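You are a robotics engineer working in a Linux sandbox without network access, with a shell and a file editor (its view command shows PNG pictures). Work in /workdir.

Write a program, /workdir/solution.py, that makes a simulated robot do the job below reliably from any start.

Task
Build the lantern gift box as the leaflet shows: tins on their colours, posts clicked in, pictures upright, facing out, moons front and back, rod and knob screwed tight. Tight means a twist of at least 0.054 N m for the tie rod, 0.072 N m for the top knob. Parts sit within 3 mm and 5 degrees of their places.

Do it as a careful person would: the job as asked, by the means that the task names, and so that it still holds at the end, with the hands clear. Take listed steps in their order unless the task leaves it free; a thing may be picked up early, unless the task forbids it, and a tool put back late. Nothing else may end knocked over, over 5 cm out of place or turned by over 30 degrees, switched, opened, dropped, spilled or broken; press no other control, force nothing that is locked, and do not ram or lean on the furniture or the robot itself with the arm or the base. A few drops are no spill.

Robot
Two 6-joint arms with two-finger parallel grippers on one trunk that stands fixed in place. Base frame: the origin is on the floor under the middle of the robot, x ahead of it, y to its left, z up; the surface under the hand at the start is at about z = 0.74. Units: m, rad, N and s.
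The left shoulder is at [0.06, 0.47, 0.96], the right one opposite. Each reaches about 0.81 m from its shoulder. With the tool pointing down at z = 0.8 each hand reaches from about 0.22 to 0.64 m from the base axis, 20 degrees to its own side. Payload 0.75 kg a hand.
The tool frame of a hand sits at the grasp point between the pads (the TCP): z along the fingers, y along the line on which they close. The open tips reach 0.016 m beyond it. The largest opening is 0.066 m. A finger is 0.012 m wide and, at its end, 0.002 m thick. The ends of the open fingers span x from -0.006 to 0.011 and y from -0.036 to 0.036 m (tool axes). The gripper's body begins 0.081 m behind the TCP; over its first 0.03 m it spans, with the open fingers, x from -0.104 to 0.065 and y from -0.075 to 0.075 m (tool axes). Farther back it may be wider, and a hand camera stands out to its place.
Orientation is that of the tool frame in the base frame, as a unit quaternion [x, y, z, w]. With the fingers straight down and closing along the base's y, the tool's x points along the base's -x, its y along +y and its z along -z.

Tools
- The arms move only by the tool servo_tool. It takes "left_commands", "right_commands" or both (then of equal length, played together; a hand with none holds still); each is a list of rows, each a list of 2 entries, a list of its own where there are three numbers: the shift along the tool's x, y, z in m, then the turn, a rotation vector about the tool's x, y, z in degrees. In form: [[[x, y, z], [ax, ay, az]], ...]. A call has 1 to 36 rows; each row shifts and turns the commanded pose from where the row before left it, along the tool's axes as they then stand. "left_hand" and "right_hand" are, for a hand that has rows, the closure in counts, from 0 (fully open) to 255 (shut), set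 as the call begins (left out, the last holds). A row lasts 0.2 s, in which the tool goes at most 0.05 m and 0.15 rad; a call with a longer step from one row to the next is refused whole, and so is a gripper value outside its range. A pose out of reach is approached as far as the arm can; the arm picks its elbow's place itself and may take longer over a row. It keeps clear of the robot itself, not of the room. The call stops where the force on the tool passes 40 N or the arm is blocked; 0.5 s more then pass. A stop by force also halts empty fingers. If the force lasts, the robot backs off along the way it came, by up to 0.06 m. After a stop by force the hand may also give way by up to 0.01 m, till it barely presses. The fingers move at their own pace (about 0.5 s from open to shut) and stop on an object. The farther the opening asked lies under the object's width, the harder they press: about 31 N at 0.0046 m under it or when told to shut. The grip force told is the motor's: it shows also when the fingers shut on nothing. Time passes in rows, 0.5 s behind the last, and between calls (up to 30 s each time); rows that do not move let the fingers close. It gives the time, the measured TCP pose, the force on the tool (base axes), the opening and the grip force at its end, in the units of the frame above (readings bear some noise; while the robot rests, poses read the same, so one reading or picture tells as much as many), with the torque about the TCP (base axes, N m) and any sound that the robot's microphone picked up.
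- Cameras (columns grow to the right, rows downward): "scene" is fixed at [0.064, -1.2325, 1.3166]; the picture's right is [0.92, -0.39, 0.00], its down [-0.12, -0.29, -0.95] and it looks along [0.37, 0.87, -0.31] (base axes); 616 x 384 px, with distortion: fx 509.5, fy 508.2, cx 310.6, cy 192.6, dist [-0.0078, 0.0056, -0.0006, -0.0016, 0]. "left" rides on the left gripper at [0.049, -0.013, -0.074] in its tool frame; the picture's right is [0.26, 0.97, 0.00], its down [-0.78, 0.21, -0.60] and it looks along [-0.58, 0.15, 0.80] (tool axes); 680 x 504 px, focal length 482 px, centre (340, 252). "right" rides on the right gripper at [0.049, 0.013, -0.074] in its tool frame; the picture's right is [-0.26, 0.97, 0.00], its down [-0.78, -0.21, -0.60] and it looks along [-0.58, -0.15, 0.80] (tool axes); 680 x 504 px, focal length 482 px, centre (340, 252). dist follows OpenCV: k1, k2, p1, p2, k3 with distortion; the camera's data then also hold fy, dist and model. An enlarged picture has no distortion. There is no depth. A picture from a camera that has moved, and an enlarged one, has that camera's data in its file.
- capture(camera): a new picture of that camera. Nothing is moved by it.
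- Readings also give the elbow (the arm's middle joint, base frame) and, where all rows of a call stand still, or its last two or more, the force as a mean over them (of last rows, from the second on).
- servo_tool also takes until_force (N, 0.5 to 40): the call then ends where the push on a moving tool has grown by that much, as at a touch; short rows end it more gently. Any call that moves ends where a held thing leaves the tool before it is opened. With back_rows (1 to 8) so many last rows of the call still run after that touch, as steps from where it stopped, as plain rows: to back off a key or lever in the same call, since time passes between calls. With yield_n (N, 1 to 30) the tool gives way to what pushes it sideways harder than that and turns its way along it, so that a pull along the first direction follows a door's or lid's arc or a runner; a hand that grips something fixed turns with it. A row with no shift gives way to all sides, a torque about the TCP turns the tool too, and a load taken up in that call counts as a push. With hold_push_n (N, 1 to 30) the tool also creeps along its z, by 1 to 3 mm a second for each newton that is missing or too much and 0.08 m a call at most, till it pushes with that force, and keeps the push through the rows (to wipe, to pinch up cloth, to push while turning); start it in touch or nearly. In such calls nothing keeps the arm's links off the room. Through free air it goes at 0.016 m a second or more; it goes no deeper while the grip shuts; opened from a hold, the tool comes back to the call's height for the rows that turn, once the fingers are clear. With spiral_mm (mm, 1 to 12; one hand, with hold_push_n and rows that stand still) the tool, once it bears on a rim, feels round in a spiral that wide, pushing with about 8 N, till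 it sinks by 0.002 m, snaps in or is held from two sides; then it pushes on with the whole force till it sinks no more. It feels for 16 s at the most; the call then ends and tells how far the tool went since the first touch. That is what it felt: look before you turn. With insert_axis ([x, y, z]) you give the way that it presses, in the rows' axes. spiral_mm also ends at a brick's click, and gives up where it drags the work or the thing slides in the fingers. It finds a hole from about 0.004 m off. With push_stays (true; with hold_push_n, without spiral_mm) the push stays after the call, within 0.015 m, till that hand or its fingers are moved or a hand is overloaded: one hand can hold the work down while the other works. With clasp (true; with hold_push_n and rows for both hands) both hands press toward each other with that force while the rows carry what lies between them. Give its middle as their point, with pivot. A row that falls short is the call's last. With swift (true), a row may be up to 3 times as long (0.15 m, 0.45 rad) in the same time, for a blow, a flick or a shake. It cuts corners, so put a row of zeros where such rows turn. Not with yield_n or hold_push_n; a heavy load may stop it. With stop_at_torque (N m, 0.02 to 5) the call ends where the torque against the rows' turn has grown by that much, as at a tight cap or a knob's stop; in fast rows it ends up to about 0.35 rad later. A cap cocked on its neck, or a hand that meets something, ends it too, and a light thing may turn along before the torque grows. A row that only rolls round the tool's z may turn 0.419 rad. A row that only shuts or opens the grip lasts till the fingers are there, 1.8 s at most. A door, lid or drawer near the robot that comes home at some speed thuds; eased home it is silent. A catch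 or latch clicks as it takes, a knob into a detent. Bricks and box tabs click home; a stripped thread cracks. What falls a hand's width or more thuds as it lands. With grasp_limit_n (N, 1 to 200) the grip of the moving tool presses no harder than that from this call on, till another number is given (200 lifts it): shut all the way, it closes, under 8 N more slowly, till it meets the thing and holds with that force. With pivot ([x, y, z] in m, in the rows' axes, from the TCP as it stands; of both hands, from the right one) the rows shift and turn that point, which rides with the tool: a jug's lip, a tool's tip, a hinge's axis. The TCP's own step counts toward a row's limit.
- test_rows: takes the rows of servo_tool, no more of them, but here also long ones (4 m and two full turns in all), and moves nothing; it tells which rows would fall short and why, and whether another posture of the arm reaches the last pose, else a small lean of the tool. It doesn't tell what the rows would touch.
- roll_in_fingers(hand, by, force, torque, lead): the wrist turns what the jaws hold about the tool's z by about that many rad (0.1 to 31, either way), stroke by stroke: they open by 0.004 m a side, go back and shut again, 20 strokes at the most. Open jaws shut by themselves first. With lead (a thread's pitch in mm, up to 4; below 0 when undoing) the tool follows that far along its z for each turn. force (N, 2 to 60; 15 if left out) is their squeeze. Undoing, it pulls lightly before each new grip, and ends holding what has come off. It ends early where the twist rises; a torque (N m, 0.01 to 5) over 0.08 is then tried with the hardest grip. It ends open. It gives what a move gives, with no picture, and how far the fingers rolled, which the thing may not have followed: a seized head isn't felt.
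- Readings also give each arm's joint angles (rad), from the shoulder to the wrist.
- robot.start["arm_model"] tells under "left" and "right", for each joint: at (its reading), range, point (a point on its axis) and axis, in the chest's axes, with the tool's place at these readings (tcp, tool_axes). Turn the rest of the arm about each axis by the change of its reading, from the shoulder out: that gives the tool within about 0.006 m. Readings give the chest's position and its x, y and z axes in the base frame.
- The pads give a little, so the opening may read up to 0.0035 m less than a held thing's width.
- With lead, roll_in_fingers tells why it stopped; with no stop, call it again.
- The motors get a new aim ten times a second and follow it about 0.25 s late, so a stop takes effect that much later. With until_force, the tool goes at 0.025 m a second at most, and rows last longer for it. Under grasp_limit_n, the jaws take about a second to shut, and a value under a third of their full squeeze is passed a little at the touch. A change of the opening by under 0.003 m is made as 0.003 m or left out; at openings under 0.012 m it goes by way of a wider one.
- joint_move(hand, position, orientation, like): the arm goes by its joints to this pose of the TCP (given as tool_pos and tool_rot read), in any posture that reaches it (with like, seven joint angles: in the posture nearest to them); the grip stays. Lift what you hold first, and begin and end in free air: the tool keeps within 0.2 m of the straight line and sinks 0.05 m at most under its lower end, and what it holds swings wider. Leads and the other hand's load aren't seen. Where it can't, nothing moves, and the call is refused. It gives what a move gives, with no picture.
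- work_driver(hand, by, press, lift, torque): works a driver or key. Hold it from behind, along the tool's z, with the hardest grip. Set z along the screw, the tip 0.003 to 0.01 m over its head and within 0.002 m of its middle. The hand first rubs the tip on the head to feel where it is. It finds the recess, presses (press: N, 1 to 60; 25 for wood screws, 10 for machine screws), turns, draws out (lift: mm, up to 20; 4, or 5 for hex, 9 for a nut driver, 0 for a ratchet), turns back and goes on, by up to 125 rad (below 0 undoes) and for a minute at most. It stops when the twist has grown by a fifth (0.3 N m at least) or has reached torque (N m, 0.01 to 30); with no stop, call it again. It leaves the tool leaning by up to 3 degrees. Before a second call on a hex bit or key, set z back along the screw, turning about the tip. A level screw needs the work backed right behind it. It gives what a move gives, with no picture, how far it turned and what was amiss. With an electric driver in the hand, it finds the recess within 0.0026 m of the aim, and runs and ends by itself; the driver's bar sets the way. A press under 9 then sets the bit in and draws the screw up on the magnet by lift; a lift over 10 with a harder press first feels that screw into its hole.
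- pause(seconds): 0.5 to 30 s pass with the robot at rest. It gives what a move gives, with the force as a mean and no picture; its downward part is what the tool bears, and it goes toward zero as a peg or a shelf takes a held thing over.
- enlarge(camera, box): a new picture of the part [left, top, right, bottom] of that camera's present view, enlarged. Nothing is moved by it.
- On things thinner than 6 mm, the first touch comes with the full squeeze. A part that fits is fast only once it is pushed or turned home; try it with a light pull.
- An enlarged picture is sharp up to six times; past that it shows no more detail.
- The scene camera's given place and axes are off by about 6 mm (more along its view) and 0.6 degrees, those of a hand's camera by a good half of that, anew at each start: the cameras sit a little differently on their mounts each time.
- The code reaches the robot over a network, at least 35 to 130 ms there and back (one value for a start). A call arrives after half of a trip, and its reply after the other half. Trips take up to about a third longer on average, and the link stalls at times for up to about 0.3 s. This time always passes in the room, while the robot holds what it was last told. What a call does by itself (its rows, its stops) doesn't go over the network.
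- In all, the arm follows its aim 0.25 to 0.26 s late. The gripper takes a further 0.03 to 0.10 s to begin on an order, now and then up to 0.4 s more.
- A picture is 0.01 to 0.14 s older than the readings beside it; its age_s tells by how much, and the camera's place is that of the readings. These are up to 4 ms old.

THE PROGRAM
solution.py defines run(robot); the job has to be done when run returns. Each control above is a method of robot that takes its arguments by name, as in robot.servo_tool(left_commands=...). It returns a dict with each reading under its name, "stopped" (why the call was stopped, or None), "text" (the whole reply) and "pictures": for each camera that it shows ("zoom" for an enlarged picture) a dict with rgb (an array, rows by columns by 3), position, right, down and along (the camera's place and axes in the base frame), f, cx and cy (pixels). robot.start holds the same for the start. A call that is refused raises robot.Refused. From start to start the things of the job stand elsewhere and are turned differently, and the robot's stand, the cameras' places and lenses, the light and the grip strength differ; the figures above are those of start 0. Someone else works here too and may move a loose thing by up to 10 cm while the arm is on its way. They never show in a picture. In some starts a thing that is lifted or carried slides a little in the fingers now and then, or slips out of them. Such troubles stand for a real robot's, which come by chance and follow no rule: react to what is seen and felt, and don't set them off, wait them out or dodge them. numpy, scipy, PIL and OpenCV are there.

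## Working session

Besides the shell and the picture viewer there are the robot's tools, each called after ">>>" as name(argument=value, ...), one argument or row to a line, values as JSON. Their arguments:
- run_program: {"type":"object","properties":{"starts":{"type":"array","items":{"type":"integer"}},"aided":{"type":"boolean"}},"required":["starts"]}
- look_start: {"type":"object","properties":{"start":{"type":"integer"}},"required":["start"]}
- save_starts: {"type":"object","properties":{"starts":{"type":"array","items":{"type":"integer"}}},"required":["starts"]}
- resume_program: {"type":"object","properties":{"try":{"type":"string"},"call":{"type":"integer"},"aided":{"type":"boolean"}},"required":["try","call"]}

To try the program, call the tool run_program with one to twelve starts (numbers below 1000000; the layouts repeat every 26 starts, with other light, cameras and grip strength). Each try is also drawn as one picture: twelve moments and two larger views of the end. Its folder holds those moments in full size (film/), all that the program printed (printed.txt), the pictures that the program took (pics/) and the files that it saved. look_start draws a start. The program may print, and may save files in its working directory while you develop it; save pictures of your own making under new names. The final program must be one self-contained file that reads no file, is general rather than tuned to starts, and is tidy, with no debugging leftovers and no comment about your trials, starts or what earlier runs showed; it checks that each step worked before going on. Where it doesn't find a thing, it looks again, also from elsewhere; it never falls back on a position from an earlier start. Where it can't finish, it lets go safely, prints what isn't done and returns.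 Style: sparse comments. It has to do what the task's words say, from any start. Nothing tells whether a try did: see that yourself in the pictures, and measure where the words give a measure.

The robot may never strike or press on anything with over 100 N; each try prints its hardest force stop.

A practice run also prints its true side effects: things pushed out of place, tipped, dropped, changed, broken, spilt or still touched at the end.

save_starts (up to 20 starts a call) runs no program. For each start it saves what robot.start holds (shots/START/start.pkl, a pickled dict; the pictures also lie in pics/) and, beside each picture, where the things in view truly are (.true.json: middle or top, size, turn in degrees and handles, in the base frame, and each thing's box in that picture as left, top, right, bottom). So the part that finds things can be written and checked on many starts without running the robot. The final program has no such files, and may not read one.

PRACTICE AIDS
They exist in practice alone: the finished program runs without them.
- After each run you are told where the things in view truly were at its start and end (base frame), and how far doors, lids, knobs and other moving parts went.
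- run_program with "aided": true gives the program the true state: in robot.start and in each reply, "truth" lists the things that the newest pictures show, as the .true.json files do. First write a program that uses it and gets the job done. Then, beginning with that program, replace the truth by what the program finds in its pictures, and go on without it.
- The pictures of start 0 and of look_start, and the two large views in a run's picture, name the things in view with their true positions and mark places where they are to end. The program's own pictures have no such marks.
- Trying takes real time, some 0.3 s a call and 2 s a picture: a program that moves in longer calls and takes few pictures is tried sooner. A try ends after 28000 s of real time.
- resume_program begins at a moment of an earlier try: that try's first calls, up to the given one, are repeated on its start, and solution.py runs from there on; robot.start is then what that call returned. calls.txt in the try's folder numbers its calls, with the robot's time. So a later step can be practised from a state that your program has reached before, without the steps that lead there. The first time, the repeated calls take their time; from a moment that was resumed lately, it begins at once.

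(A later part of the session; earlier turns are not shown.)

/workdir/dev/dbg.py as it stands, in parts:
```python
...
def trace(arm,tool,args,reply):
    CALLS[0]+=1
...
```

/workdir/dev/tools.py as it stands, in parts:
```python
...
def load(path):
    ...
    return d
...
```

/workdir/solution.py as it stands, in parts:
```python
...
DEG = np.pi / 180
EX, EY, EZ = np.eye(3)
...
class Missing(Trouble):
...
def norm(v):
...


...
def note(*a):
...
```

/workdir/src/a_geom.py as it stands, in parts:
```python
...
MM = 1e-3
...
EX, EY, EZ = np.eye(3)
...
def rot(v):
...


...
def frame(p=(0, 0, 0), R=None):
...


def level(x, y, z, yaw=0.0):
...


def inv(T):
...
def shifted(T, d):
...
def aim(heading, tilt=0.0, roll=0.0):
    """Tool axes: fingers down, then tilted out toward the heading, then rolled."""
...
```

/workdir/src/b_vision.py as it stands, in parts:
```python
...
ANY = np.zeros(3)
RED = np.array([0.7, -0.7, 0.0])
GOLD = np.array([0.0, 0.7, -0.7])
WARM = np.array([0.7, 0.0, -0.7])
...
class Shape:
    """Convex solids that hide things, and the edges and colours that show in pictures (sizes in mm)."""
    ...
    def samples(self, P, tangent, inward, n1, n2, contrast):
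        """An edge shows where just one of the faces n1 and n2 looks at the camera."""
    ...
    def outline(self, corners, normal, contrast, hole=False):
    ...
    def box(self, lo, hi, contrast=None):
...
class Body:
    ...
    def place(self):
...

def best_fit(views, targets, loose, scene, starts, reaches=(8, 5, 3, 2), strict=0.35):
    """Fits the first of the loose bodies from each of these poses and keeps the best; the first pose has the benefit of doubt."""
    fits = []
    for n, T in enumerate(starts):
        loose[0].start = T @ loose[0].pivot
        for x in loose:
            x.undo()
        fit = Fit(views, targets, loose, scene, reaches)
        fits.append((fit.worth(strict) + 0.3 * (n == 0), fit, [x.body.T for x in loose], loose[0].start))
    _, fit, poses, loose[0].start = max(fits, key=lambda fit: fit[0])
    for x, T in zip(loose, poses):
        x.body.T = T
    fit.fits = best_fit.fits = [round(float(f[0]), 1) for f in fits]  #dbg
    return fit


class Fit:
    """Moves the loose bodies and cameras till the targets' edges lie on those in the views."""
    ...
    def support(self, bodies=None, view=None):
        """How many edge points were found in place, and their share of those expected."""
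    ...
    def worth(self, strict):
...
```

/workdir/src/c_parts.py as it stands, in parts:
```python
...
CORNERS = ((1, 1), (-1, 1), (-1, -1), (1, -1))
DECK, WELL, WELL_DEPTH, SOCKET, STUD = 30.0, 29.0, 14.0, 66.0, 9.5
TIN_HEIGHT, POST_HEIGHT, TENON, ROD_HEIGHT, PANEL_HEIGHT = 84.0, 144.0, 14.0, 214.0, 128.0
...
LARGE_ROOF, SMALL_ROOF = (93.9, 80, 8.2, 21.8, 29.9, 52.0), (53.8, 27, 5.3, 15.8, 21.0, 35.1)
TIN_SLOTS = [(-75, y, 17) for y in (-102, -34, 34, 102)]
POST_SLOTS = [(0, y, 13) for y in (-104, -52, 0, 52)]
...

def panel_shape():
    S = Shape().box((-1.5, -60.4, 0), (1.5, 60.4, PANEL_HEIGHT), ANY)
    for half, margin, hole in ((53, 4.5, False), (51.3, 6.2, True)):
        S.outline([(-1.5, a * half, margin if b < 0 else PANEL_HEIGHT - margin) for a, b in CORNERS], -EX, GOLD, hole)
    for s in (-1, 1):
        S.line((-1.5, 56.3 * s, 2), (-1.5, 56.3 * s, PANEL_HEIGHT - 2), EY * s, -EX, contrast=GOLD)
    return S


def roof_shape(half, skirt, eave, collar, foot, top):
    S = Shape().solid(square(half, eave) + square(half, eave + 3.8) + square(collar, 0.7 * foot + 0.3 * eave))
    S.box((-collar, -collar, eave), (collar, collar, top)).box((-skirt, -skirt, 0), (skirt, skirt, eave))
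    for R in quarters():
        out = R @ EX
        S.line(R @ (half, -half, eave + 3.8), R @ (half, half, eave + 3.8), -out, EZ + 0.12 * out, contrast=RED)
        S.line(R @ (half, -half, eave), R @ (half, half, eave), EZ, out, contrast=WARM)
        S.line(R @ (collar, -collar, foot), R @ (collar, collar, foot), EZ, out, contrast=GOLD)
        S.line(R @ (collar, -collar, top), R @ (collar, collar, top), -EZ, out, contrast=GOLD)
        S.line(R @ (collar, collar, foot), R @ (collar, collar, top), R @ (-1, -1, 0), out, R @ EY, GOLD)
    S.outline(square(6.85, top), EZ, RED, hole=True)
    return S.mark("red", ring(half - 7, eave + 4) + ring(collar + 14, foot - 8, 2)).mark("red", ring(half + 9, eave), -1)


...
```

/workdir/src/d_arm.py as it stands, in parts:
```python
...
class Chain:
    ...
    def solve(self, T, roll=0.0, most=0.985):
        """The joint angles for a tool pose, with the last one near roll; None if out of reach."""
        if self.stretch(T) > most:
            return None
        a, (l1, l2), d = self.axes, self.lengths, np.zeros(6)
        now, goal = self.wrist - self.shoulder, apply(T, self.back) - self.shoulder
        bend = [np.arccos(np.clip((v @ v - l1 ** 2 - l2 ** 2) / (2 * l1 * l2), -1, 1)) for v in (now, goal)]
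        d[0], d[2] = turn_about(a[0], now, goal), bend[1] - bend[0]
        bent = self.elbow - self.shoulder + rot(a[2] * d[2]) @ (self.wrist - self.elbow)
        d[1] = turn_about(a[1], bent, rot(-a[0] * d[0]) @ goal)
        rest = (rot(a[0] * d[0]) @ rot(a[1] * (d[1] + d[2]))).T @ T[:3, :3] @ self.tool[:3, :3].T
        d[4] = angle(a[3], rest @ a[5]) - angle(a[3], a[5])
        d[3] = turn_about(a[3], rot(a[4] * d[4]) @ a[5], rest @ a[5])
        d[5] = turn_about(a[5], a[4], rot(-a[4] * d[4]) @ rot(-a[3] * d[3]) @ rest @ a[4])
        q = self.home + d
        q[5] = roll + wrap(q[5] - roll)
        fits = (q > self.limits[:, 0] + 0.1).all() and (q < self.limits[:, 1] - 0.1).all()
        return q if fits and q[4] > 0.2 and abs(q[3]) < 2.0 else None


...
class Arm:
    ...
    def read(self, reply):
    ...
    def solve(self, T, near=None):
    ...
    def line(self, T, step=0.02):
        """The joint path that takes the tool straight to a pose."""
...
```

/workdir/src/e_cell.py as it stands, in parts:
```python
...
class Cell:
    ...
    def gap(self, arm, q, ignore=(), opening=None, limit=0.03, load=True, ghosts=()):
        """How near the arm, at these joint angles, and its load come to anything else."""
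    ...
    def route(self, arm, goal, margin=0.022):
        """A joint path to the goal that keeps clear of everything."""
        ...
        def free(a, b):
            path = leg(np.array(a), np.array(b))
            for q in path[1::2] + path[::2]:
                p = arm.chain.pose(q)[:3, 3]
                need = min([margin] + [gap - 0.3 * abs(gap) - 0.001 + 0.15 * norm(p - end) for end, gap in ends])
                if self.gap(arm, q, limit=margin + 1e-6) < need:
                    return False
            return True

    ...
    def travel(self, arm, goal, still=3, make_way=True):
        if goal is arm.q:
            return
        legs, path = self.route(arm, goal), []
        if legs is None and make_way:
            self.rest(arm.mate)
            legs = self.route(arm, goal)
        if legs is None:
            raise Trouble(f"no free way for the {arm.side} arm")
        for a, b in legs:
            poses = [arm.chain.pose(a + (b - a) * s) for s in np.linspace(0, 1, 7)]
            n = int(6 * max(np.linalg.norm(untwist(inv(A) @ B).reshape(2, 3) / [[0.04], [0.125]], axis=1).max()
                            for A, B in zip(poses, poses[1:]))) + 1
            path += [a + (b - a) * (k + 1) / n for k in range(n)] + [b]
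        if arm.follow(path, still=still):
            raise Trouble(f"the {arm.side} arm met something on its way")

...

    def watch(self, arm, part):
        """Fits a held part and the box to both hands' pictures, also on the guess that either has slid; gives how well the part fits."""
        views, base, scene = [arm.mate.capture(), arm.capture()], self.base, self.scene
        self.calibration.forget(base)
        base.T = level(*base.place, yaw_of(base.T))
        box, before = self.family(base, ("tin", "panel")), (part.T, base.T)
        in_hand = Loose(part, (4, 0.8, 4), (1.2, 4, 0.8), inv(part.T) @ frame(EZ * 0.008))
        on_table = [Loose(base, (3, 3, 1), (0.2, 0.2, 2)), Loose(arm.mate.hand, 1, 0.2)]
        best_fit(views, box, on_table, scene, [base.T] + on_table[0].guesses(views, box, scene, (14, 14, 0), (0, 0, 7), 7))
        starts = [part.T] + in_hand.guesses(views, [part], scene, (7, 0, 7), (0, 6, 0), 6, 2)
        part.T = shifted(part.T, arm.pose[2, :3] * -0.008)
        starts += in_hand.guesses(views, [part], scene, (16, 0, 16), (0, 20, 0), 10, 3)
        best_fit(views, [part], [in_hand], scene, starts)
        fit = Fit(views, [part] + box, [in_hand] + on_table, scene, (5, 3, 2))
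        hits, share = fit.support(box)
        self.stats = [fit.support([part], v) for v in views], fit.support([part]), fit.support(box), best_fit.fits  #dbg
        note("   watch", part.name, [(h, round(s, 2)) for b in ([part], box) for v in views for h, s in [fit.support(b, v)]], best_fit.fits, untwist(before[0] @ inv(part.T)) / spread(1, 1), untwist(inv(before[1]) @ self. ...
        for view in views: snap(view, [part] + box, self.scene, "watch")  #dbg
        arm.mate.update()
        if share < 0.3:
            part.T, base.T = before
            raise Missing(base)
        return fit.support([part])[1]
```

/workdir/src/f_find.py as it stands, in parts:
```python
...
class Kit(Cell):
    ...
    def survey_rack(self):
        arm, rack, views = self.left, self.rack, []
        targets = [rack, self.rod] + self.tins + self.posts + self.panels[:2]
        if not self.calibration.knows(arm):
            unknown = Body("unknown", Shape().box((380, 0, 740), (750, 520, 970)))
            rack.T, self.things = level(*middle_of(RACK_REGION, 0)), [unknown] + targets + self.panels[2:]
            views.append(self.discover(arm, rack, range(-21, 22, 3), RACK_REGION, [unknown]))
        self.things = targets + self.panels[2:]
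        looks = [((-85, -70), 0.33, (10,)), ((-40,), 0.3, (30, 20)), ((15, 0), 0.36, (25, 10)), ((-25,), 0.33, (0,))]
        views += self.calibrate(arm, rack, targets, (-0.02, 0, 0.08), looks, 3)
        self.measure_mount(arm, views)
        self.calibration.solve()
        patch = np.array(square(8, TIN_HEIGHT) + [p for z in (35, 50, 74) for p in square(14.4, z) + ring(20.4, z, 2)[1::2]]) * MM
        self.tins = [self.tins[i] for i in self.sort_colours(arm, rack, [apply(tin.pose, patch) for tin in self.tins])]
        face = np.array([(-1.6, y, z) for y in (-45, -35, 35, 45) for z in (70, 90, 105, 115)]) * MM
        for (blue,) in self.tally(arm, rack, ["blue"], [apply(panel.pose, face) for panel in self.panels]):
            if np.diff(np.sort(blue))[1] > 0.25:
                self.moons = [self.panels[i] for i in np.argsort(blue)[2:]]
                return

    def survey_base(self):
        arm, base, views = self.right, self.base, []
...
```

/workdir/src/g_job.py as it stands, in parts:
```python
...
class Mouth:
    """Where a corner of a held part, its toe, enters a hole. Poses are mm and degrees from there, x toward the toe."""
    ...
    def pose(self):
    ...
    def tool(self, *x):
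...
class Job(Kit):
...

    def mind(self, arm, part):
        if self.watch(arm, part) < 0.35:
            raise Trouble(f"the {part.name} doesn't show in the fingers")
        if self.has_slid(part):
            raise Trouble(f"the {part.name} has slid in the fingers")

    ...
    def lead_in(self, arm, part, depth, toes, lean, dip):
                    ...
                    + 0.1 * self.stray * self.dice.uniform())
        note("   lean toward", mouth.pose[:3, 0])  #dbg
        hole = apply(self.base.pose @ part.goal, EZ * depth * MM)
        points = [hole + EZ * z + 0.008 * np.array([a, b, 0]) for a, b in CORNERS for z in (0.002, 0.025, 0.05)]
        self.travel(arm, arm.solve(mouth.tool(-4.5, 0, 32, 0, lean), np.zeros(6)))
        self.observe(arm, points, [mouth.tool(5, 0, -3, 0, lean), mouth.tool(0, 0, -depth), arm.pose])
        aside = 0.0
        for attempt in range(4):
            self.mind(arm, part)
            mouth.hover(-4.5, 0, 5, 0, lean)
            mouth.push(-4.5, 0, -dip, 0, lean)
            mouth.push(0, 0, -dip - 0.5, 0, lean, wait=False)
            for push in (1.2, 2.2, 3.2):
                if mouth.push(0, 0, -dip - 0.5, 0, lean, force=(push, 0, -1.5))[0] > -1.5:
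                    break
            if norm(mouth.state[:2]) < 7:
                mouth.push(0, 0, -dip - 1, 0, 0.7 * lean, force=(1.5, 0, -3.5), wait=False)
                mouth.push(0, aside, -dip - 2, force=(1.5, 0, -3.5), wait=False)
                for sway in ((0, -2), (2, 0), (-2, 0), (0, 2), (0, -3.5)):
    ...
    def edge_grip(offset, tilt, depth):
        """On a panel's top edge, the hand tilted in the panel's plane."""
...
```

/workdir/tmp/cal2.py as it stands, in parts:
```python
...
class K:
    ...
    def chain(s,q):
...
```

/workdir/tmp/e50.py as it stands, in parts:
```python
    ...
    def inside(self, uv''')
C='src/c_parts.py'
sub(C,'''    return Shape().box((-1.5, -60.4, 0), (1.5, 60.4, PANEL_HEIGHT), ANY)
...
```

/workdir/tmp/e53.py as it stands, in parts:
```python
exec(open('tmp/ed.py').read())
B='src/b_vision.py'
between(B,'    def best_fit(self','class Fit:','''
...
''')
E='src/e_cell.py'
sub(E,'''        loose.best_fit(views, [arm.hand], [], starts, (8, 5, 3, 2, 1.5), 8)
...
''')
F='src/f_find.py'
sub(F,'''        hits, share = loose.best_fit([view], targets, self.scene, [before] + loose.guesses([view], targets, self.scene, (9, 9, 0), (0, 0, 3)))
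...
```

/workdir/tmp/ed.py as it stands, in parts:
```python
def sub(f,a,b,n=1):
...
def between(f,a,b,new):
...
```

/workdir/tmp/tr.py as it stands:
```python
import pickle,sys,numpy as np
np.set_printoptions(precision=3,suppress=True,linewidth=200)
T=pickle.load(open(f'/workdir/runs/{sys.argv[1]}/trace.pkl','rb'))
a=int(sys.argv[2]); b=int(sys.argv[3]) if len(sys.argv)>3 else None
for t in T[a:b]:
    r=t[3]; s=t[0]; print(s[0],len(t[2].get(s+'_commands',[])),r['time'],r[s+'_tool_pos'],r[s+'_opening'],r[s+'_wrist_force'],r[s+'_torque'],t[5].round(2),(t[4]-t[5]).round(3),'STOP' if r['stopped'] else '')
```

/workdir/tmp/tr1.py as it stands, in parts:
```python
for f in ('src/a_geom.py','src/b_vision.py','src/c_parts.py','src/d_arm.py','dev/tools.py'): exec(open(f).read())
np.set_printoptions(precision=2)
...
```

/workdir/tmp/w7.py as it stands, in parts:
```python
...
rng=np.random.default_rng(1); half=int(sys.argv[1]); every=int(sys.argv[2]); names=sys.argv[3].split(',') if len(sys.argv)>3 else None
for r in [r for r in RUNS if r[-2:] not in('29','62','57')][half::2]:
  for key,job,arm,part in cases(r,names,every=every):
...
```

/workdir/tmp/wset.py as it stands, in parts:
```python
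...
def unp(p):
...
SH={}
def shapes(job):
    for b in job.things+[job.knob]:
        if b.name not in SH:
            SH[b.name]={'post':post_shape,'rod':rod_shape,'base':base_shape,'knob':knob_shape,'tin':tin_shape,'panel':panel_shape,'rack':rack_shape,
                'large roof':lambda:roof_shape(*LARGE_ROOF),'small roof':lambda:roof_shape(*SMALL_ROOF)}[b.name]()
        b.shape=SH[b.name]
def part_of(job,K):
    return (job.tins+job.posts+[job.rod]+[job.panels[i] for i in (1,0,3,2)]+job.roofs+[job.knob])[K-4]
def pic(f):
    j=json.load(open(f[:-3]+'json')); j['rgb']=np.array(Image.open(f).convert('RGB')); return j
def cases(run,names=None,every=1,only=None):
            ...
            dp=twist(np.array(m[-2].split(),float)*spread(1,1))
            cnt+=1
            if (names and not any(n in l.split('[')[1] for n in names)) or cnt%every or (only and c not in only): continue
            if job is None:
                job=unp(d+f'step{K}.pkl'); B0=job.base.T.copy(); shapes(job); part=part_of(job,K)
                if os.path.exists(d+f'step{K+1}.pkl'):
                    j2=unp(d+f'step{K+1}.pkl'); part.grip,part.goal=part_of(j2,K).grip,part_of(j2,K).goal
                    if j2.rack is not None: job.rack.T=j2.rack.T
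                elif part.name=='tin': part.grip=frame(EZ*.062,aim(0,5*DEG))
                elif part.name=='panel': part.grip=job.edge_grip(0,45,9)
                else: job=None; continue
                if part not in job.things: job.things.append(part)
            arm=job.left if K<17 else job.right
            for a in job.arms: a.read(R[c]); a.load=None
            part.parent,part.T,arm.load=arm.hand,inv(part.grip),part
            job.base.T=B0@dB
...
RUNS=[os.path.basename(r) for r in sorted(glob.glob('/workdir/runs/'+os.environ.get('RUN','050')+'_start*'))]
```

```bash
cd /workdir; cat > tmp/nf.py <<'E'
exec(open('/workdir/tmp/wset.py').read())
def state(run,K,call):
    d='/workdir/runs/'+run+'/'
    L=[l.split() for l in open(d+'calls.txt') if l[0].isdigit()]
    T=pickle.load(open(d+'trace.pkl','rb')); i=0
    for w in L:
        if w[3]!='capture': i+=1
        if int(w[0])==call: break
    job=unp(d+f'step{K}.pkl'); shapes(job)
    for a in job.arms: a.read(T[i-1][3])
    return job,d
if __name__=='__main__':
  for run,K,call in (('050_start74',7,178),('050_start78',6,145),('050_start74',12,360)):
    job,d=state(run,K,call); arm=job.left; part=part_of(job,K)
    if K<12:
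        p2=part_of(unp(d+f'step{K+1}.pkl'),K); part.grip,part.goal=p2.grip,p2.goal
        part.parent,part.T,arm.load=arm.hand,inv(part.grip),part
        m=max((Mouth(arm,part,job.base,rot(EZ*k*np.pi/4)@(20,0,0),WELL_DEPTH) for k in range(8)),key=lambda m:m.pose[:3,0]@[.7,-.7,0])
        goal=arm.solve(m.tool(-4.5,0,32,0,10),np.zeros(6))
    else:
        part.parent,arm.load=arm.hand,part; part.T=inv(frame(EZ*.177,aim(0)))
        for yaw in (0,): goal=arm.solve(level(.29,.28,.775+.177)@frame(R=aim(0)),np.zeros(6))
    print(run,'start',arm.q.round(2),arm.pose[:3,3],part.place,job.gap(arm,arm.q),'goal',goal.round(2),job.gap(arm,goal))
    for q in (arm.q,goal):
        print([(b.name,round(job.gap(arm,q,[o for o in job.things+[job.room]+arm.mate.bodies if o is not b])/MM)) for b in job.things+[job.room] if job.gap(arm,q,[o for o in job.things+[job.room]+arm.mate.bodies if o is not b])<.029])
    for h in np.arange(0,.1,.01):
        q=arm.chain.solve(shifted(arm.pose,EZ*h),arm.q[5]); print(round(job.gap(arm,q)/MM,1),end=' ')
    print(job.route(arm,goal) is not None)
E
python tmp/nf.py
```

```text
050_start74 start [ 0.77  0.76  1.04 -0.06  1.28  0.76] [0.47 0.09 0.87] [0.47 0.09 0.8 ] 0.03 goal [1.09 0.99 0.56 0.02 1.67 0.3 ] 0.015450984009488848Traceback (most recent call last):
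  File "/workdir/tmp/nf.py", line 25, in <module>
    print([(b.name,round(job.gap(arm,q,[o for o in job.things+[job.room]+arm.mate.bodies if o is not b])/MM)) for b in job.things+[job.room] if job.gap(arm,q,[o for o in job.things+[job.room]+arm.mate.bodies if o is not b])<.029])
                                                                                                                                                ~~~~~~~^^^^^^^^^^^^^^^^^^^^^^^^^^^^^^^^^^^^^^^^^^^^^^^^^^^^^^^^^^^^^^^^^^^^^^^^
  File "/workdir/solution.py", line 1109, in gap
    apart = np.linalg.norm(np.maximum(0, np.maximum(lo - middles, middles - hi)), axis=1) - radii
                                                    ~~~^~~~~~~~~
ValueError: operands could not be broadcast together with shapes (3,) (0,) 
```

```bash
cd /workdir; sed -i 's/for b in job.things+\[job.room\] if job.gap/for b in job.things+[job.room] if b is not arm.load and job.gap/' tmp/nf.py; python tmp/nf.py; python tmp/tr.py 050_start74 175 182
```

```text
050_start74 start [ 0.77  0.76  1.04 -0.06  1.28  0.76] [0.47 0.09 0.87] [0.47 0.09 0.8 ] 0.03 goal [1.09 0.99 0.56 0.02 1.67 0.3 ] 0.015450984009488848
[]
[('tin', 15), ('tin', 16)]
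30.0 30.0 30.0 30.0 30.0 30.0 30.0 30.0 30.0 30.0 True
050_start78 start [ 0.72  0.58  1.39 -0.07  1.12  0.76] [0.44 0.15 0.86] [0.44 0.15 0.8 ] -0.01722372004097036 goal [1.05 0.72 1.11 0.   1.41 0.52] 0.015428145690742315
[('tin', -17)]
[('tin', 15)]
-17.2 -17.2 -17.2 -8.9 1.0 11.0 21.0 30.0 30.0 30.0 True
050_start74 start [1.13 0.6  0.97 0.   1.56 1.11] [0.28 0.   0.97] [0.28 0.   0.79] 0.011718363116631027 goal [ 0.69 -0.13  2.09  0.    1.18  0.69] 0.03
[('tin', 14), ('tin', 16), ('tin', 15), ('tin', 15), ('base', 12)]
[]
11.7 14.2 14.2 14.2 14.2 14.2 14.2 21.1 30.0 l 10 422.8 [0.5487, 0.1437, 0.8465] 0.0343 [1.8, -2.0, 2.2] [0.12, 0.07, 0.04] [ 0.54  0.89  0.88  0.15  1.26 -1.12] [-0.    -0.072 -0.176  0.014  0.221  0.034] 
l 3 423.9 [0.5448, 0.1433, 0.8393] 0.0343 [-11.3, 6.8, -0.4] [-0.1, -0.02, 0.06] [ 0.54  0.91  0.86  0.15  1.29 -1.12] [-0.004 -0.026  0.016  0.024 -0.02  -0.008] 
l 3 425.1 [0.5471, 0.1427, 0.8359] 0.0343 [4.7, -5.5, -1.7] [0.12, 0.03, 0.05] [ 0.54  0.91  0.87  0.15  1.26 -1.13] [ 0.006 -0.016 -0.006  0.024  0.015 -0.008] 
l 3 426.2 [0.546, 0.1453, 0.838] 0.0343 [12.1, -6.9, -2.6] [0.09, 0.05, 0.0] [ 0.54  0.9   0.89  0.15  1.26 -1.13] [ 0.003 -0.022 -0.01   0.018  0.001 -0.011] 
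l 3 427.6 [0.546, 0.1454, 0.8383] 0.0173 [9.5, -7.5, -0.2] [0.02, -0.04, 0.06] [ 0.54  0.9   0.89  0.15  1.26 -1.13] [-0.001 -0.035 -0.004  0.021  0.006 -0.003] 
l 6 429.4 [0.5442, 0.1468, 0.8817] 0.0173 [2.5, -0.4, -3.8] [-0.04, -0.08, -0.04] [ 0.54  0.86  0.82  0.15  1.38 -1.11] [ 0.     0.005  0.066  0.023 -0.113 -0.019] 
r 19 434.0 [0.3027, -0.4, 1.0823] 0.066 [3.8, 2.6, 2.7] [-0.01, -0.05, -0.08] [ 0.29 -0.37  1.88 -0.01  1.6   0.09] [ 1.252  0.845 -0.669 -0.267 -0.239  1.162] Traceback (most recent call last):
  File "/workdir/tmp/nf.py", line 27, in <module>
    q=arm.chain.solve(shifted(arm.pose,EZ*h),arm.q[5]); print(round(job.gap(arm,q)/MM,1),end=' ')
                                                                    ~~~~~~~^^^^^^^
  File "/workdir/solution.py", line 1096, in gap
    T, points, axes = arm.chain.walk(q)
                      ~~~~~~~~~~~~~~^^^
  File "/workdir/solution.py", line 756, in walk
    for p, a, d in zip(self.points, self.axes, q - self.home):
                                               ~~^~~~~~~~~~~
TypeError: unsupported operand type(s) for -: 'NoneType' and 'float'
```

```bash
cd /workdir; grep -n -B8 -A12 "RETRY" runs/050_start71/log.txt | tail -32 | cut -c1-200; python - <<'E'
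import pickle,numpy as np
T=pickle.load(open('/workdir/runs/050_start71/trace.pkl','rb'))
for t in T[-5:]: print(t[0],t[1],t[3]['right_joint angles'],t[3]['right_tool_pos'])
s=pickle.load(open('/workdir/shots/0/start.pkl','rb')); print(np.array(s['arm_model']['right']['range']))
E
cat tmp/ed.py; cat dev/dry.py
```

```text
175- [ 0.12 -0.18  1.  ]]
176-[184]    watch tin [(132, 0.95), (320, 0.92), (290, 0.98), (64, 0.81)] [11.1, 10.8, 10.8, 10.8, 5.0, 10.8] [ 0.42 -0.28  0.37  0.08  0.08 -0.  ] [-0.05 -0.42 -0.34  0.02 -0.11 -0.06]
177-[188]       settle 3 [-0.94 -1.24 -0.63] [-0.13 -0.09 -0.17]
178-[189]       push [-4.5  0.  -4.   0.  10.   0. ] [0. 0. 0.] -> [-3.61 -0.41 -1.69  0.18  9.7  -0.19] [-0.3 -1.1  2. ]
179-[190]       push [ 0.   0.  -4.5  0.  10.   0. ] [ 1.2  0.  -1.5] -> [ 0.58  0.84 -2.42  0.1   9.88 -0.05] [-6.7  9.5  3.2]
180-[191]       push [ 0.  0. -8.  0. -2.  0.] [ 0.8  0.  -3. ] -> [  0.61   1.01 -10.33   0.18  -1.83   0.15] [  4.9 -11.5  -2.1]
181-[192]       push [  0.   0. -14.   0.   0.   0.] [ 0.  0. -2.] -> [ -0.     0.52 -12.27   0.08  -0.01   0.23] [-5.2  9.4  0.7]
182-[194]    watch tin [(77, 0.91), (266, 0.86), (287, 0.96), (31, 0.4)] [9.9, 9.6, 9.2, 9.2, 9.4, 4.4] [ 0.29  0.02 -0.25 -0.07 -0.63  0.  ] [ 0.04 -0.12  0.14  0.02 -0.11 -0.03]
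183-[194]    seen [ -0.58   0.49 -12.87   0.01   0.62   0.26]
184-[198]    seated tin (143, 0.97) [-0.1   0.42 -0.34 -0.59 -0.17  0.  ] [-0.45  0.3  -0.16  0.03  0.03  0.02]
--
567- [ 0.39 -0.39  0.9 ]]
568-[749]    candidate knob 0.9 [ 0.48 -0.29  0.74] 0
569-[749]    knob 164 0.82 [ 0.47 -0.29  0.76] [-0.62 -0.78  0.01] [164, 64, 62, 61, 59, 52, 49, 49, 45, 44, 42, 38, 36]
570-[749]    choose knob (35, 7.0, 21) pick z [ 0.38  0.47 -0.8 ] at [-7.09  0.   25.54]
571-[752]    confirm knob (127, 0.9136690647482014) [ 1.72  0.16  0.73 -0.1  -0.04 -0.  ]
572-[754]       settle 2 [ 0.17 -0.96 -0.16] [ 0.12  0.06 -0.28]
573-[757]       settle 2 [ 0.72  0.32 -0.51] [-0.22  0.18 -0.06]
574-[758]    gripped 26.7 [ 0.83  1.73 -0.05 -0.14  0.44 -0.03]
575:[760] RETRY the right arm can't reach there ['place_knob:2205', 'stand_knob:2189', 'move:955', 'line:951', 'solve:861']
576-[762] CRASH Traceback (most recent call last):
577-  File "solution.py", line 2339, in run
578-    try: f(robot)
579-         ~^^^^^^^
580-  File "solution.py", line 2304, in run
581-    Lantern(robot).build()
582-    ~~~~~~~~~~~~~~~~~~~~^^
583-  File "solution.py", line 2290, in build
584-    trouble = self.persist(steps[self.done][1])
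585-  File "solution.py", line 2262, in persist
586-    step()
587-    ~~~~^^
right servo_tool [0.202, 0.517, 0.0, 2.121, 1.696, 0.412, 0.876] [0.4772, -0.3038, 0.7733]
right servo_tool [0.197, 0.374, 0.0, 2.119, 1.36, 0.422, 1.234] [0.4782, -0.3049, 0.8227]
right servo_tool [0.649, 0.703, 0.0, 1.777, -0.3, 1.501, 2.932] [0.3202, -0.3461, 0.786]
left servo_tool [0.649, 0.703, 0.0, 1.777, -0.3, 1.501, 2.934] [0.3203, -0.346, 0.7859]
right servo_tool [0.651, 0.703, 0.0, 1.775, -0.298, 1.501, 2.934] [0.3202, -0.3457, 0.7859]
[[-3.05433  3.05433]
 [-1.81514  1.22173]
 [ 0.       0.     ]
 [ 0.03491  3.10669]
 [-3.05433  3.05433]
 [-1.8326   2.19911]
 [-3.05433  3.05433]]
def sub(f,a,b,n=1):
    s=open(f).read(); assert s.count(a)>=1,(f,a); assert n==0 or s.count(a)==n,(f,a,s.count(a)); open(f,'w').write(s.replace(a,b))
def between(f,a,b,new):
    s=open(f).read(); i=s.index(a); j=s.index(b,i) if b else len(s); open(f,'w').write(s[:i]+new+s[j:])
# kinematic dry run: python dev/dry.py LAYOUT...
import sys,os,glob,json,pickle,time,traceback
os.environ['OMP_NUM_THREADS']=os.environ['OPENBLAS_NUM_THREADS']='1'
os.makedirs('/workdir/tmp/dry%d'%os.getpid(),exist_ok=True); os.chdir('/workdir/tmp/dry%d'%os.getpid())
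exec(compile(open(os.environ.get('SOL','/workdir/solution.py')).read(),'/workdir/solution.py','exec'))
class Mock:
    class Refused(Exception): pass
    def __init__(s,n):
        s.start=pickle.load(open(f'/workdir/shots/{n}/start.pkl','rb')); s.n=n
        s.chain={k:Chain(s.start,k) for k in('left','right')}
        s.q={k:np.array(s.start[k+'_joint angles'])[JOINTS] for k in s.chain}
        s.open={k:.066 for k in s.chain}; s.time=0; s.width=0.02
        T={}
        for f in glob.glob(f'/workdir/shots/{n}/pics/*.true.json'):
            d=json.load(open(f)); d=d if isinstance(d,list) else d.get('things',d)
            for t in d: T[(t['name'],tuple(t['centre']))]=t
        s.start['truth']=list(T.values())
    def servo_tool(s,**a):
        for k in s.chain:
            if k+'_commands' in a:
                T=s.chain[k].pose(s.q[k])
                for d,r in a[k+'_commands']:
                    T=T@frame(d,rot(np.array(r)*DEG)); c=s.chain[k]
                    lim=c.limits; c.limits=lim+[-.2,.2]; q=c.solve(T,s.q[k][5],1.0); c.limits=lim
                    if q is not None: s.q[k]=q
                s.time+=.2*len(a[k+'_commands'])+.5
            if k+'_hand' in a: s.open[k]=(1-a[k+'_hand']/255)*.066 or s.width
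        r={'stopped':None,'text':'heard: snap'}
        for k,c in s.chain.items():
            T=c.pose(s.q[k]); q7=np.zeros(7); q7[JOINTS]=s.q[k]
            r.update({k+'_tool_pos':T[:3,3],k+'_tool_rot':Rotation.from_matrix(T[:3,:3]).as_quat(),k+'_joint angles':q7,k+'_wrist_force':np.zeros(3),k+'_torque':np.zeros(3),k+'_opening':s.open[k]})
        return r
FRICTION*=1e-3
Arm.strain=lambda s,f,at:np.linalg.solve(s.chain.jacobian(s.q,at),np.r_[f*[1e-4,1e-4,5e-4],0,0,0])
save=snap=lambda *a:None
Arm.capture=lambda s,keep=False:None
Kit.confirm=Kit.seated=lambda s,*a,**k:True
Cell.watch=Cell.measure_mount=lambda s,*a,**k:1.0
Cell.sight=lambda s,*a,**k:True
Calibration.solve=lambda s:None
_grasp=Job.grasp
def grasp(s,arm,part,*a,**k):
    arm.robot.width=part.width-.0005
    return _grasp(s,arm,part,*a,**k)
Job.grasp=grasp
_slide=Job.slide
def slide(s,arms,body,*a):
    arms[0].robot.width=.017 if body is s.base else .025
    return _slide(s,arms,body,*a)
Job.slide=slide
def screw(s,arm,part,*a):
    arm.grip(part.width+.02)
    arm.roll(-2.7-arm.wound); arm.roll(2.7-arm.wound)
    arm.move(shifted(arm.pose, EZ * (part.shape.skin[:, 2].max() + 0.025 - part.grip[2, 3])), 0.015, still=0)
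Job.screw=screw
def layout(job,robot):
    g=lambda n:truths(robot,n)
    b=g('lantern base')[0]; job.base.T=level(*b['centre'][:2],.742,b['yaw']*DEG)
    posts=np.array([t['centre'] for t in g('corner post')]+[g('tie rod')[0]['centre']]); yaw=(g('tie rod')[0]['yaw']+90)*DEG
    c=np.array(g('tie rod')[0]['centre'])-rot(EZ*yaw)@(0,.104,0)
    job.rack.T=level(c[0],c[1],.74,yaw)
    for r in job.roofs:
        b=g(r.name)[0]; r.T=level(*b['centre'][:2],.749,b['yaw']*DEG)
    job.things=[job.base,job.rack,job.rod]+job.tins+job.posts+job.panels+job.roofs
    job.tins=job.tins[::-1]; job.moons=[job.panels[1],job.panels[3]]
    w=np.array(square(WELL,DECK-WELL_DEPTH))*MM; job.wells=w[[3,2,1,0]]; job.front=unit((job.wells[0]+job.wells[1])*[1,1,0])
    rng=np.random.default_rng(robot.n)
    job.knob.T=frame((job.roofs[0].place[0]-.14,job.roofs[0].place[1]-.11,.749))
def discover(job,arm,body,yaws,region,hidden=()):
    job.rest(arm.mate); m=middle_of(region,.05)
    job.look(arm,m,arm.heading(m)+np.array([0,15,-15,35,-35]),(.42,.37,.3),(0,10,20),[*hidden,*job.family(body)])
    if job.done<2: layout(job,job.left.robot)
Kit.discover=discover
def survey(job):
    layout(job,job.left.robot); job.rest(job.right)
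Kit.survey_rack=survey
Kit.orient_base=lambda s:None
Kit.find_roofs=lambda s,r:next(s.tray_views())
Kit.find_knob=lambda s:s.things.append(s.knob)
if __name__=='__main__':
  for n in map(int,sys.argv[1:]):
    r=Mock(n); t=time.time(); job=Lantern(r); N=[]
    def note(*a):
        if a[0]=='RETRY' or (os.environ.get('V') and any(k in str(a[0]) for k in os.environ['V'].split(','))): print('  ',job.done,*a,flush=True)
    try: job.build(); print(n,'done',job.done,round(r.time),round(time.time()-t),flush=True)
    except Exception as e:
        print(n,'FAIL',job.done,repr(e),[f'{f.name}:{f.lineno}' for f in traceback.extract_tb(e.__traceback__)][-5:],flush=True)
```

```bash
cd /workdir; cp -r src tmp/src_050; python - <<'E'
exec(open('tmp/ed.py').read())
# panels with their pictures
between('src/c_parts.py','def panel_shape():','def roof_shape','''def panel_shape(picture=None):
    S = Shape().box((-1.5, -60.4, 0), (1.5, 60.4, PANEL_HEIGHT), ANY)

    def arc(y, z, r, angles, contrast):
        out = np.c_[0 * angles, np.cos(angles * DEG), np.sin(angles * DEG)]
        S.samples((-1.5, y, z) + r * out, np.cross(EX, out), -out, -EX, ANY, contrast)
    for s in (-1, 1):
        S.line((-1.5, 56.3 * s, 2), (-1.5, 56.3 * s, PANEL_HEIGHT - 2), EY * s, -EX, contrast=GOLD)
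    if picture == "blossoms":
        for (y, z), petal in itertools.product(BLOSSOMS, range(36, 360, 72)):
            arc(y + 5.4 * np.cos(petal * DEG), z + 5.4 * np.sin(petal * DEG), 4.2, petal + np.linspace(-55, 55, 7), RED)
        return S
    if picture == "moon":
        arc(-2.25, 82.3, 27, np.arange(0, 360, 2), WARM)
    for half, margin, hole in ((53, 4.5, False), (51.3, 6.2, True)):
        S.outline([(-1.5, a * half, margin if b < 0 else PANEL_HEIGHT - margin) for a, b in CORNERS], -EX, WARM, hole)
    return S


''')
sub('src/c_parts.py','TIN_SLOTS = [','BLOSSOMS = ((-2.25, 38.7), (-22.5, 48.65), (24.6, 51.0), (0.0, 78.85), (-26.9, 99.15))\nTIN_SLOTS = [')
sub('src/f_find.py','''                self.moons = [self.panels[i] for i in np.argsort(blue)[2:]]
''','''                self.moons = [self.panels[i] for i in np.argsort(blue)[2:]]
                for panel in self.panels:
                    panel.shape = panel_shape("moon" if panel in self.moons else "blossoms")
''')
# watch
sub('src/e_cell.py','def watch(self, arm, part):','def watch(self, arm, part, floor=0.0):')
sub('src/e_cell.py','''        best_fit(views, [part], [in_hand], scene, starts)
        fit = Fit(views, [part] + box, [in_hand] + on_table, scene, (5, 3, 2))
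        hits, share = fit.support(box)
''','''        lowest = (base.pose @ part.goal)[2, 3] + floor - 0.003
        best_fit(views, [part], [in_hand], scene, starts, possible=lambda: part.place[2] > lowest)
        fit = Fit(views, [part] + box, [in_hand] + on_table, scene, (5, 3, 2))
        box_share, part_share = fit.support(box)[1], fit.support([part])[1]
''')
sub('src/e_cell.py','''        if share < 0.3:
            part.T, base.T = before
            raise Missing(base)
        return fit.support([part])[1]''','''        if box_share < 0.3:
            part.T, base.T = before
            raise Missing(base)
        return part_share''')
sub('src/b_vision.py','reaches=(8, 5, 3, 2), strict=0.35):','reaches=(8, 5, 3, 2), strict=0.35, possible=lambda: True):')
sub('src/b_vision.py','fits.append((fit.worth(strict) + 0.3 * (n == 0), fit,','fits.append((fit.worth(strict) + (0.3 if n == 0 else 0 if possible() else -np.inf), fit,')
sub('src/g_job.py','''    def mind(self, arm, part):
        if self.watch(arm, part) < 0.35:''','''    def mind(self, arm, part, floor=0.0):
        if self.watch(arm, part, floor) < 0.35:''')
sub('src/g_job.py','''            self.mind(arm, part)
            note("   seen", mouth.state)  #dbg
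            if -6''','''            self.mind(arm, part, 0.007)
            note("   seen", mouth.state)  #dbg
            if -6''')
# routes
sub('src/e_cell.py','0.15 * norm(p - end) for end','0.15 * norm((p - end) * [1, 1, 0.2]) for end')
sub('src/e_cell.py','''            legs = self.route(arm, goal)
        if legs is None:''','''            legs = self.route(arm, goal) or self.route(arm, goal, 0.012)
        if legs is None:''')
sub('src/d_arm.py','''        fits = (q > self.limits[:, 0] + 0.1).all() and (q < self.limits[:, 1] - 0.1).all()
        return q if fits and q[4] > 0.2 and abs(q[3]) < 2.0 else None''','''        spare = min(np.min(q - self.limits[:, 0]), np.min(self.limits[:, 1] - q), q[4] - 0.03, 2.17 - abs(q[3]))
        return q if spare > (0.17 if most < 0.99 else 0.1) else None''')
sub('tmp/wset.py',"        b.shape=SH[b.name]\n","        b.shape=SH[b.name]\n    for k in('moon','blossoms'):\n        if k not in SH: SH[k]=panel_shape(k)\n    for b in job.panels: b.shape=SH['moon' if b in job.moons else 'blossoms']\n")
sub('tmp/wset.py',"                elif part.name=='tin': part.grip=frame(EZ*.062,aim(0,5*DEG))\n                elif part.name=='panel': part.grip=job.edge_grip(0,45,9)\n","                elif part.name=='tin': part.grip=frame(EZ*.062,aim(0,5*DEG)); part.goal=frame(EZ*.016)\n                elif part.name=='panel': part.grip=job.edge_grip(0,45,9); part.goal=frame(EZ*.03)\n                elif part.name=='rod': part.grip=frame(EZ*.162,aim(0)); part.goal=frame(EZ*.03)\n")
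sub('tmp/w7.py',"[r for r in RUNS if r[-2:] not in('29','62','57')]","RUNS")
E
cp solution.py tmp/sol_050.py; python build.py dev/aided.py dev/full.py; (timeout 570 python tmp/w7.py 0 3 panel > tmp/a0.txt 2>&1 &  timeout 570 python tmp/w7.py 1 3 panel > tmp/a1.txt 2>&1; wait); cat tmp/a0.txt tmp/a1.txt
```

```text
29 436 panel [(137, 0.86), (107, 0.86)] 0.86 box 0.76 [ 4.  -0.4 -1.  -0.6 -1.9  0.2] [0.1, 0.2, 0.1] 2.5
29 481 panel [(400, 0.97), (83, 0.9)] 0.96 box 0.82 [-0.6 -0.4  0.9 -0.2 -1.6  0.1] [0.0, 0.1, 0.0] 1.7
29 497 panel [(390, 0.92), (69, 0.78)] 0.9 box 0.79 [ 0.4 -0.4  0.9 -0.3 -5.5  0. ] [0.2, 0.3, 0.2] 1.8
29 518 panel [(343, 0.94), (72, 0.7)] 0.89 box 0.8 [ 0.7 -0.4  1.2 -0.8 -8.8  0.3] [0.2, 0.2, 0.2] 2.5
29 577 panel [(760, 0.97), (111, 0.95)] 0.97 box 0.78 [ 0.6 -0.1  2.2 -0.2  0.4 -0.1] [0.1, 0.1, 0.0] 2.9
29 623 panel [(157, 0.95), (132, 0.96)] 0.95 box 0.75 [-0.9 -0.2  1.7 -0.  -0.1  0.1] [0.0, 0.0, 0.1] 2.2
62 476 panel [(704, 0.87), (59, 0.73)] 0.86 box 0.63 [ 3.2 -0.1 -3.3  0.   2.6  0.1] [0.3, 0.2, 0.0] 2.6
62 495 panel [(646, 0.86), (72, 0.76)] 0.85 box 0.64 [ 2.4  0.  -2.  -0.1  9.8 -0.2] [0.6, 0.6, 0.1] 2.7
62 523 panel [(174, 0.95), (62, 0.42)] 0.72 box 0.72 [ 1.6 -0.2  0.5 -0.3 -1.8  0.1] [0.0, 0.0, 0.0] 1.9
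62 570 panel [(334, 0.94), (100, 0.96)] 0.94 box 0.77 [ 0.8  0.3  1.3 -0.1 -3.6  0.6] [0.1, 0.1, 0.1] 4.3
62 596 panel [(326, 0.89), (93, 0.91)] 0.9 box 0.74 [ 1.1  0.2  0.8  0.1 -5.5  0.3] [0.1, 0.1, 0.2] 2.4
62 621 panel [(365, 0.93), (101, 0.91)] 0.92 box 0.73 [ 1.6  0.1  0.5  0.1 -9.3  0.3] [0.1, 0.3, 0.2] 2.3
62 649 panel [(314, 0.84), (88, 0.99)] 0.87 box 0.82 [0.4 0.2 0.6 0.  0.6 0.8] [0.2, 0.2, 0.2] 1.7
62 706 panel [(737, 0.94), (158, 0.81)] 0.92 box 0.72 [ 6.4  0.4 -1.2 -0.1  0.1 -0. ] [0.0, 0.0, 0.0] 2.4
62 753 panel [(165, 0.92), (72, 1.0)] 0.94 box 0.72 [ 2.6 -0.1  2.4 -0.1  3.7 -0.1] [0.1, 0.1, 0.1] 2.4
62 774 panel [(22, 0.81), (66, 1.0)] 0.95 box 0.74 [ 4.4 -0.1  3.7 -0.1  4.   0.2] [(5, 0.89), (6, 0.79), (9, 0.82)] 1.8
71 476 panel [(626, 0.92), (118, 0.72)] 0.88 box 0.72 [ 0.9  0.   1.5  0.   0.2 -0.1] [0.0, 0.1, 0.1] 3.7
71 518 panel [(410, 0.93), (108, 0.96)] 0.94 box 0.84 [-0.5  0.   2.9  0.1 -0.1 -0.1] [0.1, 0.1, 0.2] 2.5
71 578 panel [(182, 0.96), (221, 0.99)] 0.98 box 0.71 [ 2.2  0.1  1.7  0.  -0.1 -0. ] [0.1, 0.1, 0.1] 2.4
71 626 panel [(181, 0.94), (83, 0.99)] 0.96 box 0.81 [ 1.4 -0.1  1.8 -0.1 -0.1 -0. ] [0.2, 0.1, 0.1] 1.6
71 648 panel [(162, 0.93), (85, 0.99)] 0.95 box 0.84 [ 0.8 -0.1  2.1 -0.4  3.4 -0.2] [0.1, 0.1, 0.2] 1.7
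73 478 panel [(679, 0.9), (216, 0.92)] 0.91 box 0.89 [-13.4  -0.    8.8   0.2  -0.1  -0.1] [0.0, 0.0, 0.1] 2.4
73 507 panel [(695, 0.94), (173, 0.72)] 0.89 box 0.78 [ 1.3 -0.   0.7 -0.2  0.3 -0.1] [0.1, 0.1, 0.0] 3.2
73 529 panel [(308, 0.78), (92, 0.97)] 0.81 box 0.77 [ 1.8 -0.   0.6 -1.   0.8  0.1] [0.1, 0.1, 0.0] 3.3
73 572 panel [(73, 0.19), (36, 0.27)] 0.21 box 0.65 [15.3  0.1  8.7 -0.   0.3  0.5] [0.8, 1.7, (55, 0.21)] 3.0
73 590 panel [(35, 0.11), (37, 0.31)] 0.16 box 0.75 [-0.4 -0.6 -3.4 -0.5 -1.9 -0.6] [(36, 0.21), (10, 0.16), (40, 0.2)] 3.0
73 611 panel [(75, 0.15), (37, 0.36)] 0.19 box 0.65 [  6.6   1.6 -20.1   0.9   3.6   0. ] [(24, 0.23), (17, 0.21), (11, 0.2)] 1.9
75 552 panel [(659, 0.92), (186, 0.91)] 0.92 box 0.79 [ 1.1 -0.1  0.1  0.2  0.   0.1] [0.0, 0.1, 0.1] 3.3
75 575 panel [(222, 0.62), (90, 0.98)] 0.69 box 0.78 [ 1.7  0.2 -0.1 -0.1  0.3 -0. ] [0.2, 0.1, 0.3] 2.4
75 619 panel [(160, 0.98), (107, 0.98)] 0.98 box 0.76 [-1.7 -0.4  0.4 -0.2  4.1 -0.7] [0.1, 0.1, 0.1] 2.1
75 636 panel [(362, 0.91), (105, 0.98)] 0.93 box 0.76 [-2.4 -0.4  1.8 -0.5  6.2 -0.3] [0.0, 0.1, 0.0] 2.7
75 707 panel [(206, 0.99), (90, 0.48)] 0.75 box 0.71 [ 1.4 -0.4  1.8 -0.3  0.4 -0.1] [0.1, 0.0, 0.1] 1.8
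75 750 panel [(438, 0.95), (117, 0.99)] 0.96 box 0.81 [ 0.1 -0.1  0.5  0.1  1.1 -0.2] [0.0, 0.0, 0.0] 2.0
77 466 panel [(670, 0.91), (221, 0.97)] 0.93 box 0.89 [-0.3 -0.1  1.6  0.3  0.1 -0. ] [0.1, 0.0, 0.0] 2.5
77 511 panel [(174, 0.97), (91, 0.98)] 0.97 box 0.77 [-1.1 -0.3  0.2 -0.2  0.1 -0.3] [0.0, 0.1, 0.0] 2.5
77 570 panel [(188, 0.93), (85, 0.48)] 0.72 box 0.74 [ 0.9 -0.3  1.1 -0.3  0.3  0. ] [0.0, 0.0, 0.1] 2.0
77 616 panel [(489, 0.98), (121, 0.99)] 0.99 box 0.72 [ 0.4 -0.2  1.5 -0.1  0.2  0.2] [0.0, 0.0, 0.1] 1.8
77 634 panel [(177, 0.97), (123, 0.99)] 0.98 box 0.65 [ 0.4 -0.4  1.  -0.2  0.   0.3] [0.0, 0.0, 0.1] 2.3
57 536 panel [(22, 0.92), (50, 0.58)] 0.65 box 0.78 [ 0.1  0.2 -0.1 -0.2 -0.1 -0.4] [0.6, (3, 0.69), (3, 0.67)] 1.5
57 578 panel [(409, 0.9), (79, 0.81)] 0.88 box 0.79 [-0.6 -0.  -5.6  0.   1.3 -0. ] [0.0, 0.0, 0.0] 2.2
57 599 panel [(357, 0.89), (88, 0.89)] 0.89 box 0.81 [-0.5 -0.1 -5.8 -0.6  1.3  0.2] [0.1, 0.1, 0.1] 2.2
57 623 panel [(392, 0.94), (88, 0.89)] 0.93 box 0.8 [-2.  -0.2 -9.4 -0.9  1.7  0.2] [0.1, 0.1, 0.1] 3.8
57 683 panel [(670, 0.91), (157, 0.81)] 0.89 box 0.65 [ 3.2  0.  -1.4 -0.1 -0.3  0.3] [0.0, 0.0, 0.1] 3.9
57 733 panel [(176, 0.88), (71, 1.0)] 0.91 box 0.7 [ 1.7 -0.   1.9 -0.1  0.3  0. ] [0.1, 0.1, 0.1] 2.2
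70 496 panel [(666, 0.9), (133, 0.88)] 0.9 box 0.76 [-0.7 -0.2  2.5  0.1 -0.5  0.1] [0.7, 0.3, 0.7] 3.0
70 514 panel [(685, 0.91), (132, 0.87)] 0.9 box 0.79 [-0.6 -0.2  2.8  0.1 -0.5  0.1] [0.1, 0.1, 0.1] 3.4
70 538 panel [(388, 0.76), (31, 1.0)] 0.77 box 0.77 [-1.   0.1  2.8 -0.3 -0.5  0.3] [0.1, 0.1, 0.0] 1.8
72 444 panel [(161, 0.94), (109, 0.62)] 0.78 box 0.76 [ 5.2 -0.5 -3.9 -0.   0.5 -0.5] [0.5, 0.6, 0.6] 1.9
72 459 panel [(175, 0.97), (94, 0.53)] 0.75 box 0.79 [ 4.4 -0.4 -3.7  0.   4.1 -0.2] [0.3, 0.2, 0.5] 1.9
72 504 panel [(421, 0.95), (71, 0.68)] 0.9 box 0.84 [-12.3   0.3   6.1   0.4  -0.1   0.2] [0.1, 1.1, 0.3] 1.7
72 536 panel [(417, 0.92), (99, 0.82)] 0.9 box 0.78 [-0.4 -0.7  1.2 -0.1  0.  -0.2] [0.1, 0.1, 0.1] 1.6
72 555 panel [(390, 0.97), (103, 0.87)] 0.95 box 0.79 [ 0.1 -0.9  0.8 -0.6  0.1 -0.1] [0.1, 0.1, 0.1] 2.3
72 611 panel [(634, 0.95), (190, 0.78)] 0.9 box 0.82 [ 8.6  0.  -0.   0.2  0.3 -0.2] [0.2, 0.1, 0.0] 3.7
72 653 panel [(180, 0.91), (83, 0.99)] 0.94 box 0.77 [ 5.7 -0.4  2.2 -0.1 -0.3  0.1] [0.1, 0.1, 0.1] 1.9
72 671 panel [(186, 0.98), (84, 0.99)] 0.99 box 0.75 [ 6.2 -0.4  2.3 -0.  -0.4  0. ] [0.1, 0.0, 0.1] 1.8
76 473 panel [(615, 0.9), (249, 0.95)] 0.91 box 0.81 [-0.2 -0.   1.6  0.3 -0.3  0.2] [0.0, 0.0, 0.0] 2.5
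76 518 panel [(171, 0.93), (90, 0.84)] 0.9 box 0.72 [ 1.8 -0.1  0.5 -0.1  0.1 -0.4] [0.3, 0.1, 0.2] 1.7
76 570 panel [(181, 0.91), (126, 0.6)] 0.75 box 0.72 [-2.1 -0.1 -0.1 -0.2  0.5  0. ] [0.1, 0.1, 0.0] 2.1
76 592 panel [(166, 0.94), (119, 0.55)] 0.72 box 0.71 [-3.  -0.1  0.7 -0.1  9.6 -0.2] [0.0, 0.0, 0.0] 1.9
76 624 panel [(151, 0.89), (121, 0.59)] 0.73 box 0.74 [ 1.2 -0.1 -0.1 -0.4  0.4 -0.1] [0.0, 0.0, 0.0] 2.4
76 684 panel [(440, 0.98), (136, 0.99)] 0.98 box 0.71 [ 0.5 -0.1  0.7  0.1  0.4  0.1] [0.0, 0.0, 0.0] 2.2
78 444 panel [(163, 0.93), (85, 0.52)] 0.73 box 0.8 [ 1.4 -0.4  0.7 -0.2  0.1 -0.1] [0.0, 0.2, 0.0] 2.0
78 490 panel [(313, 0.79), (95, 0.96)] 0.82 box 0.82 [ 1.3 -0.   0.1  0.2 -0.2  0.2] [0.0, 0.1, 0.0] 3.1
78 511 panel [(319, 0.84), (109, 0.99)] 0.87 box 0.83 [ 2.2 -0.  -0.3  0.  -5.2  0.2] [0.1, 0.1, 0.1] 3.1
78 562 panel [(764, 0.97), (210, 0.98)] 0.97 box 0.77 [ 5.3 -0.1 -5.2  0.2 -0.2 -0.1] [0.0, 0.0, 0.0] 3.9
78 606 panel [(150, 0.9), (77, 1.0)] 0.93 box 0.79 [ 2.  -0.4  1.6 -0.3  0.1 -0.2] [0.0, 0.0, 0.0] 1.9
```

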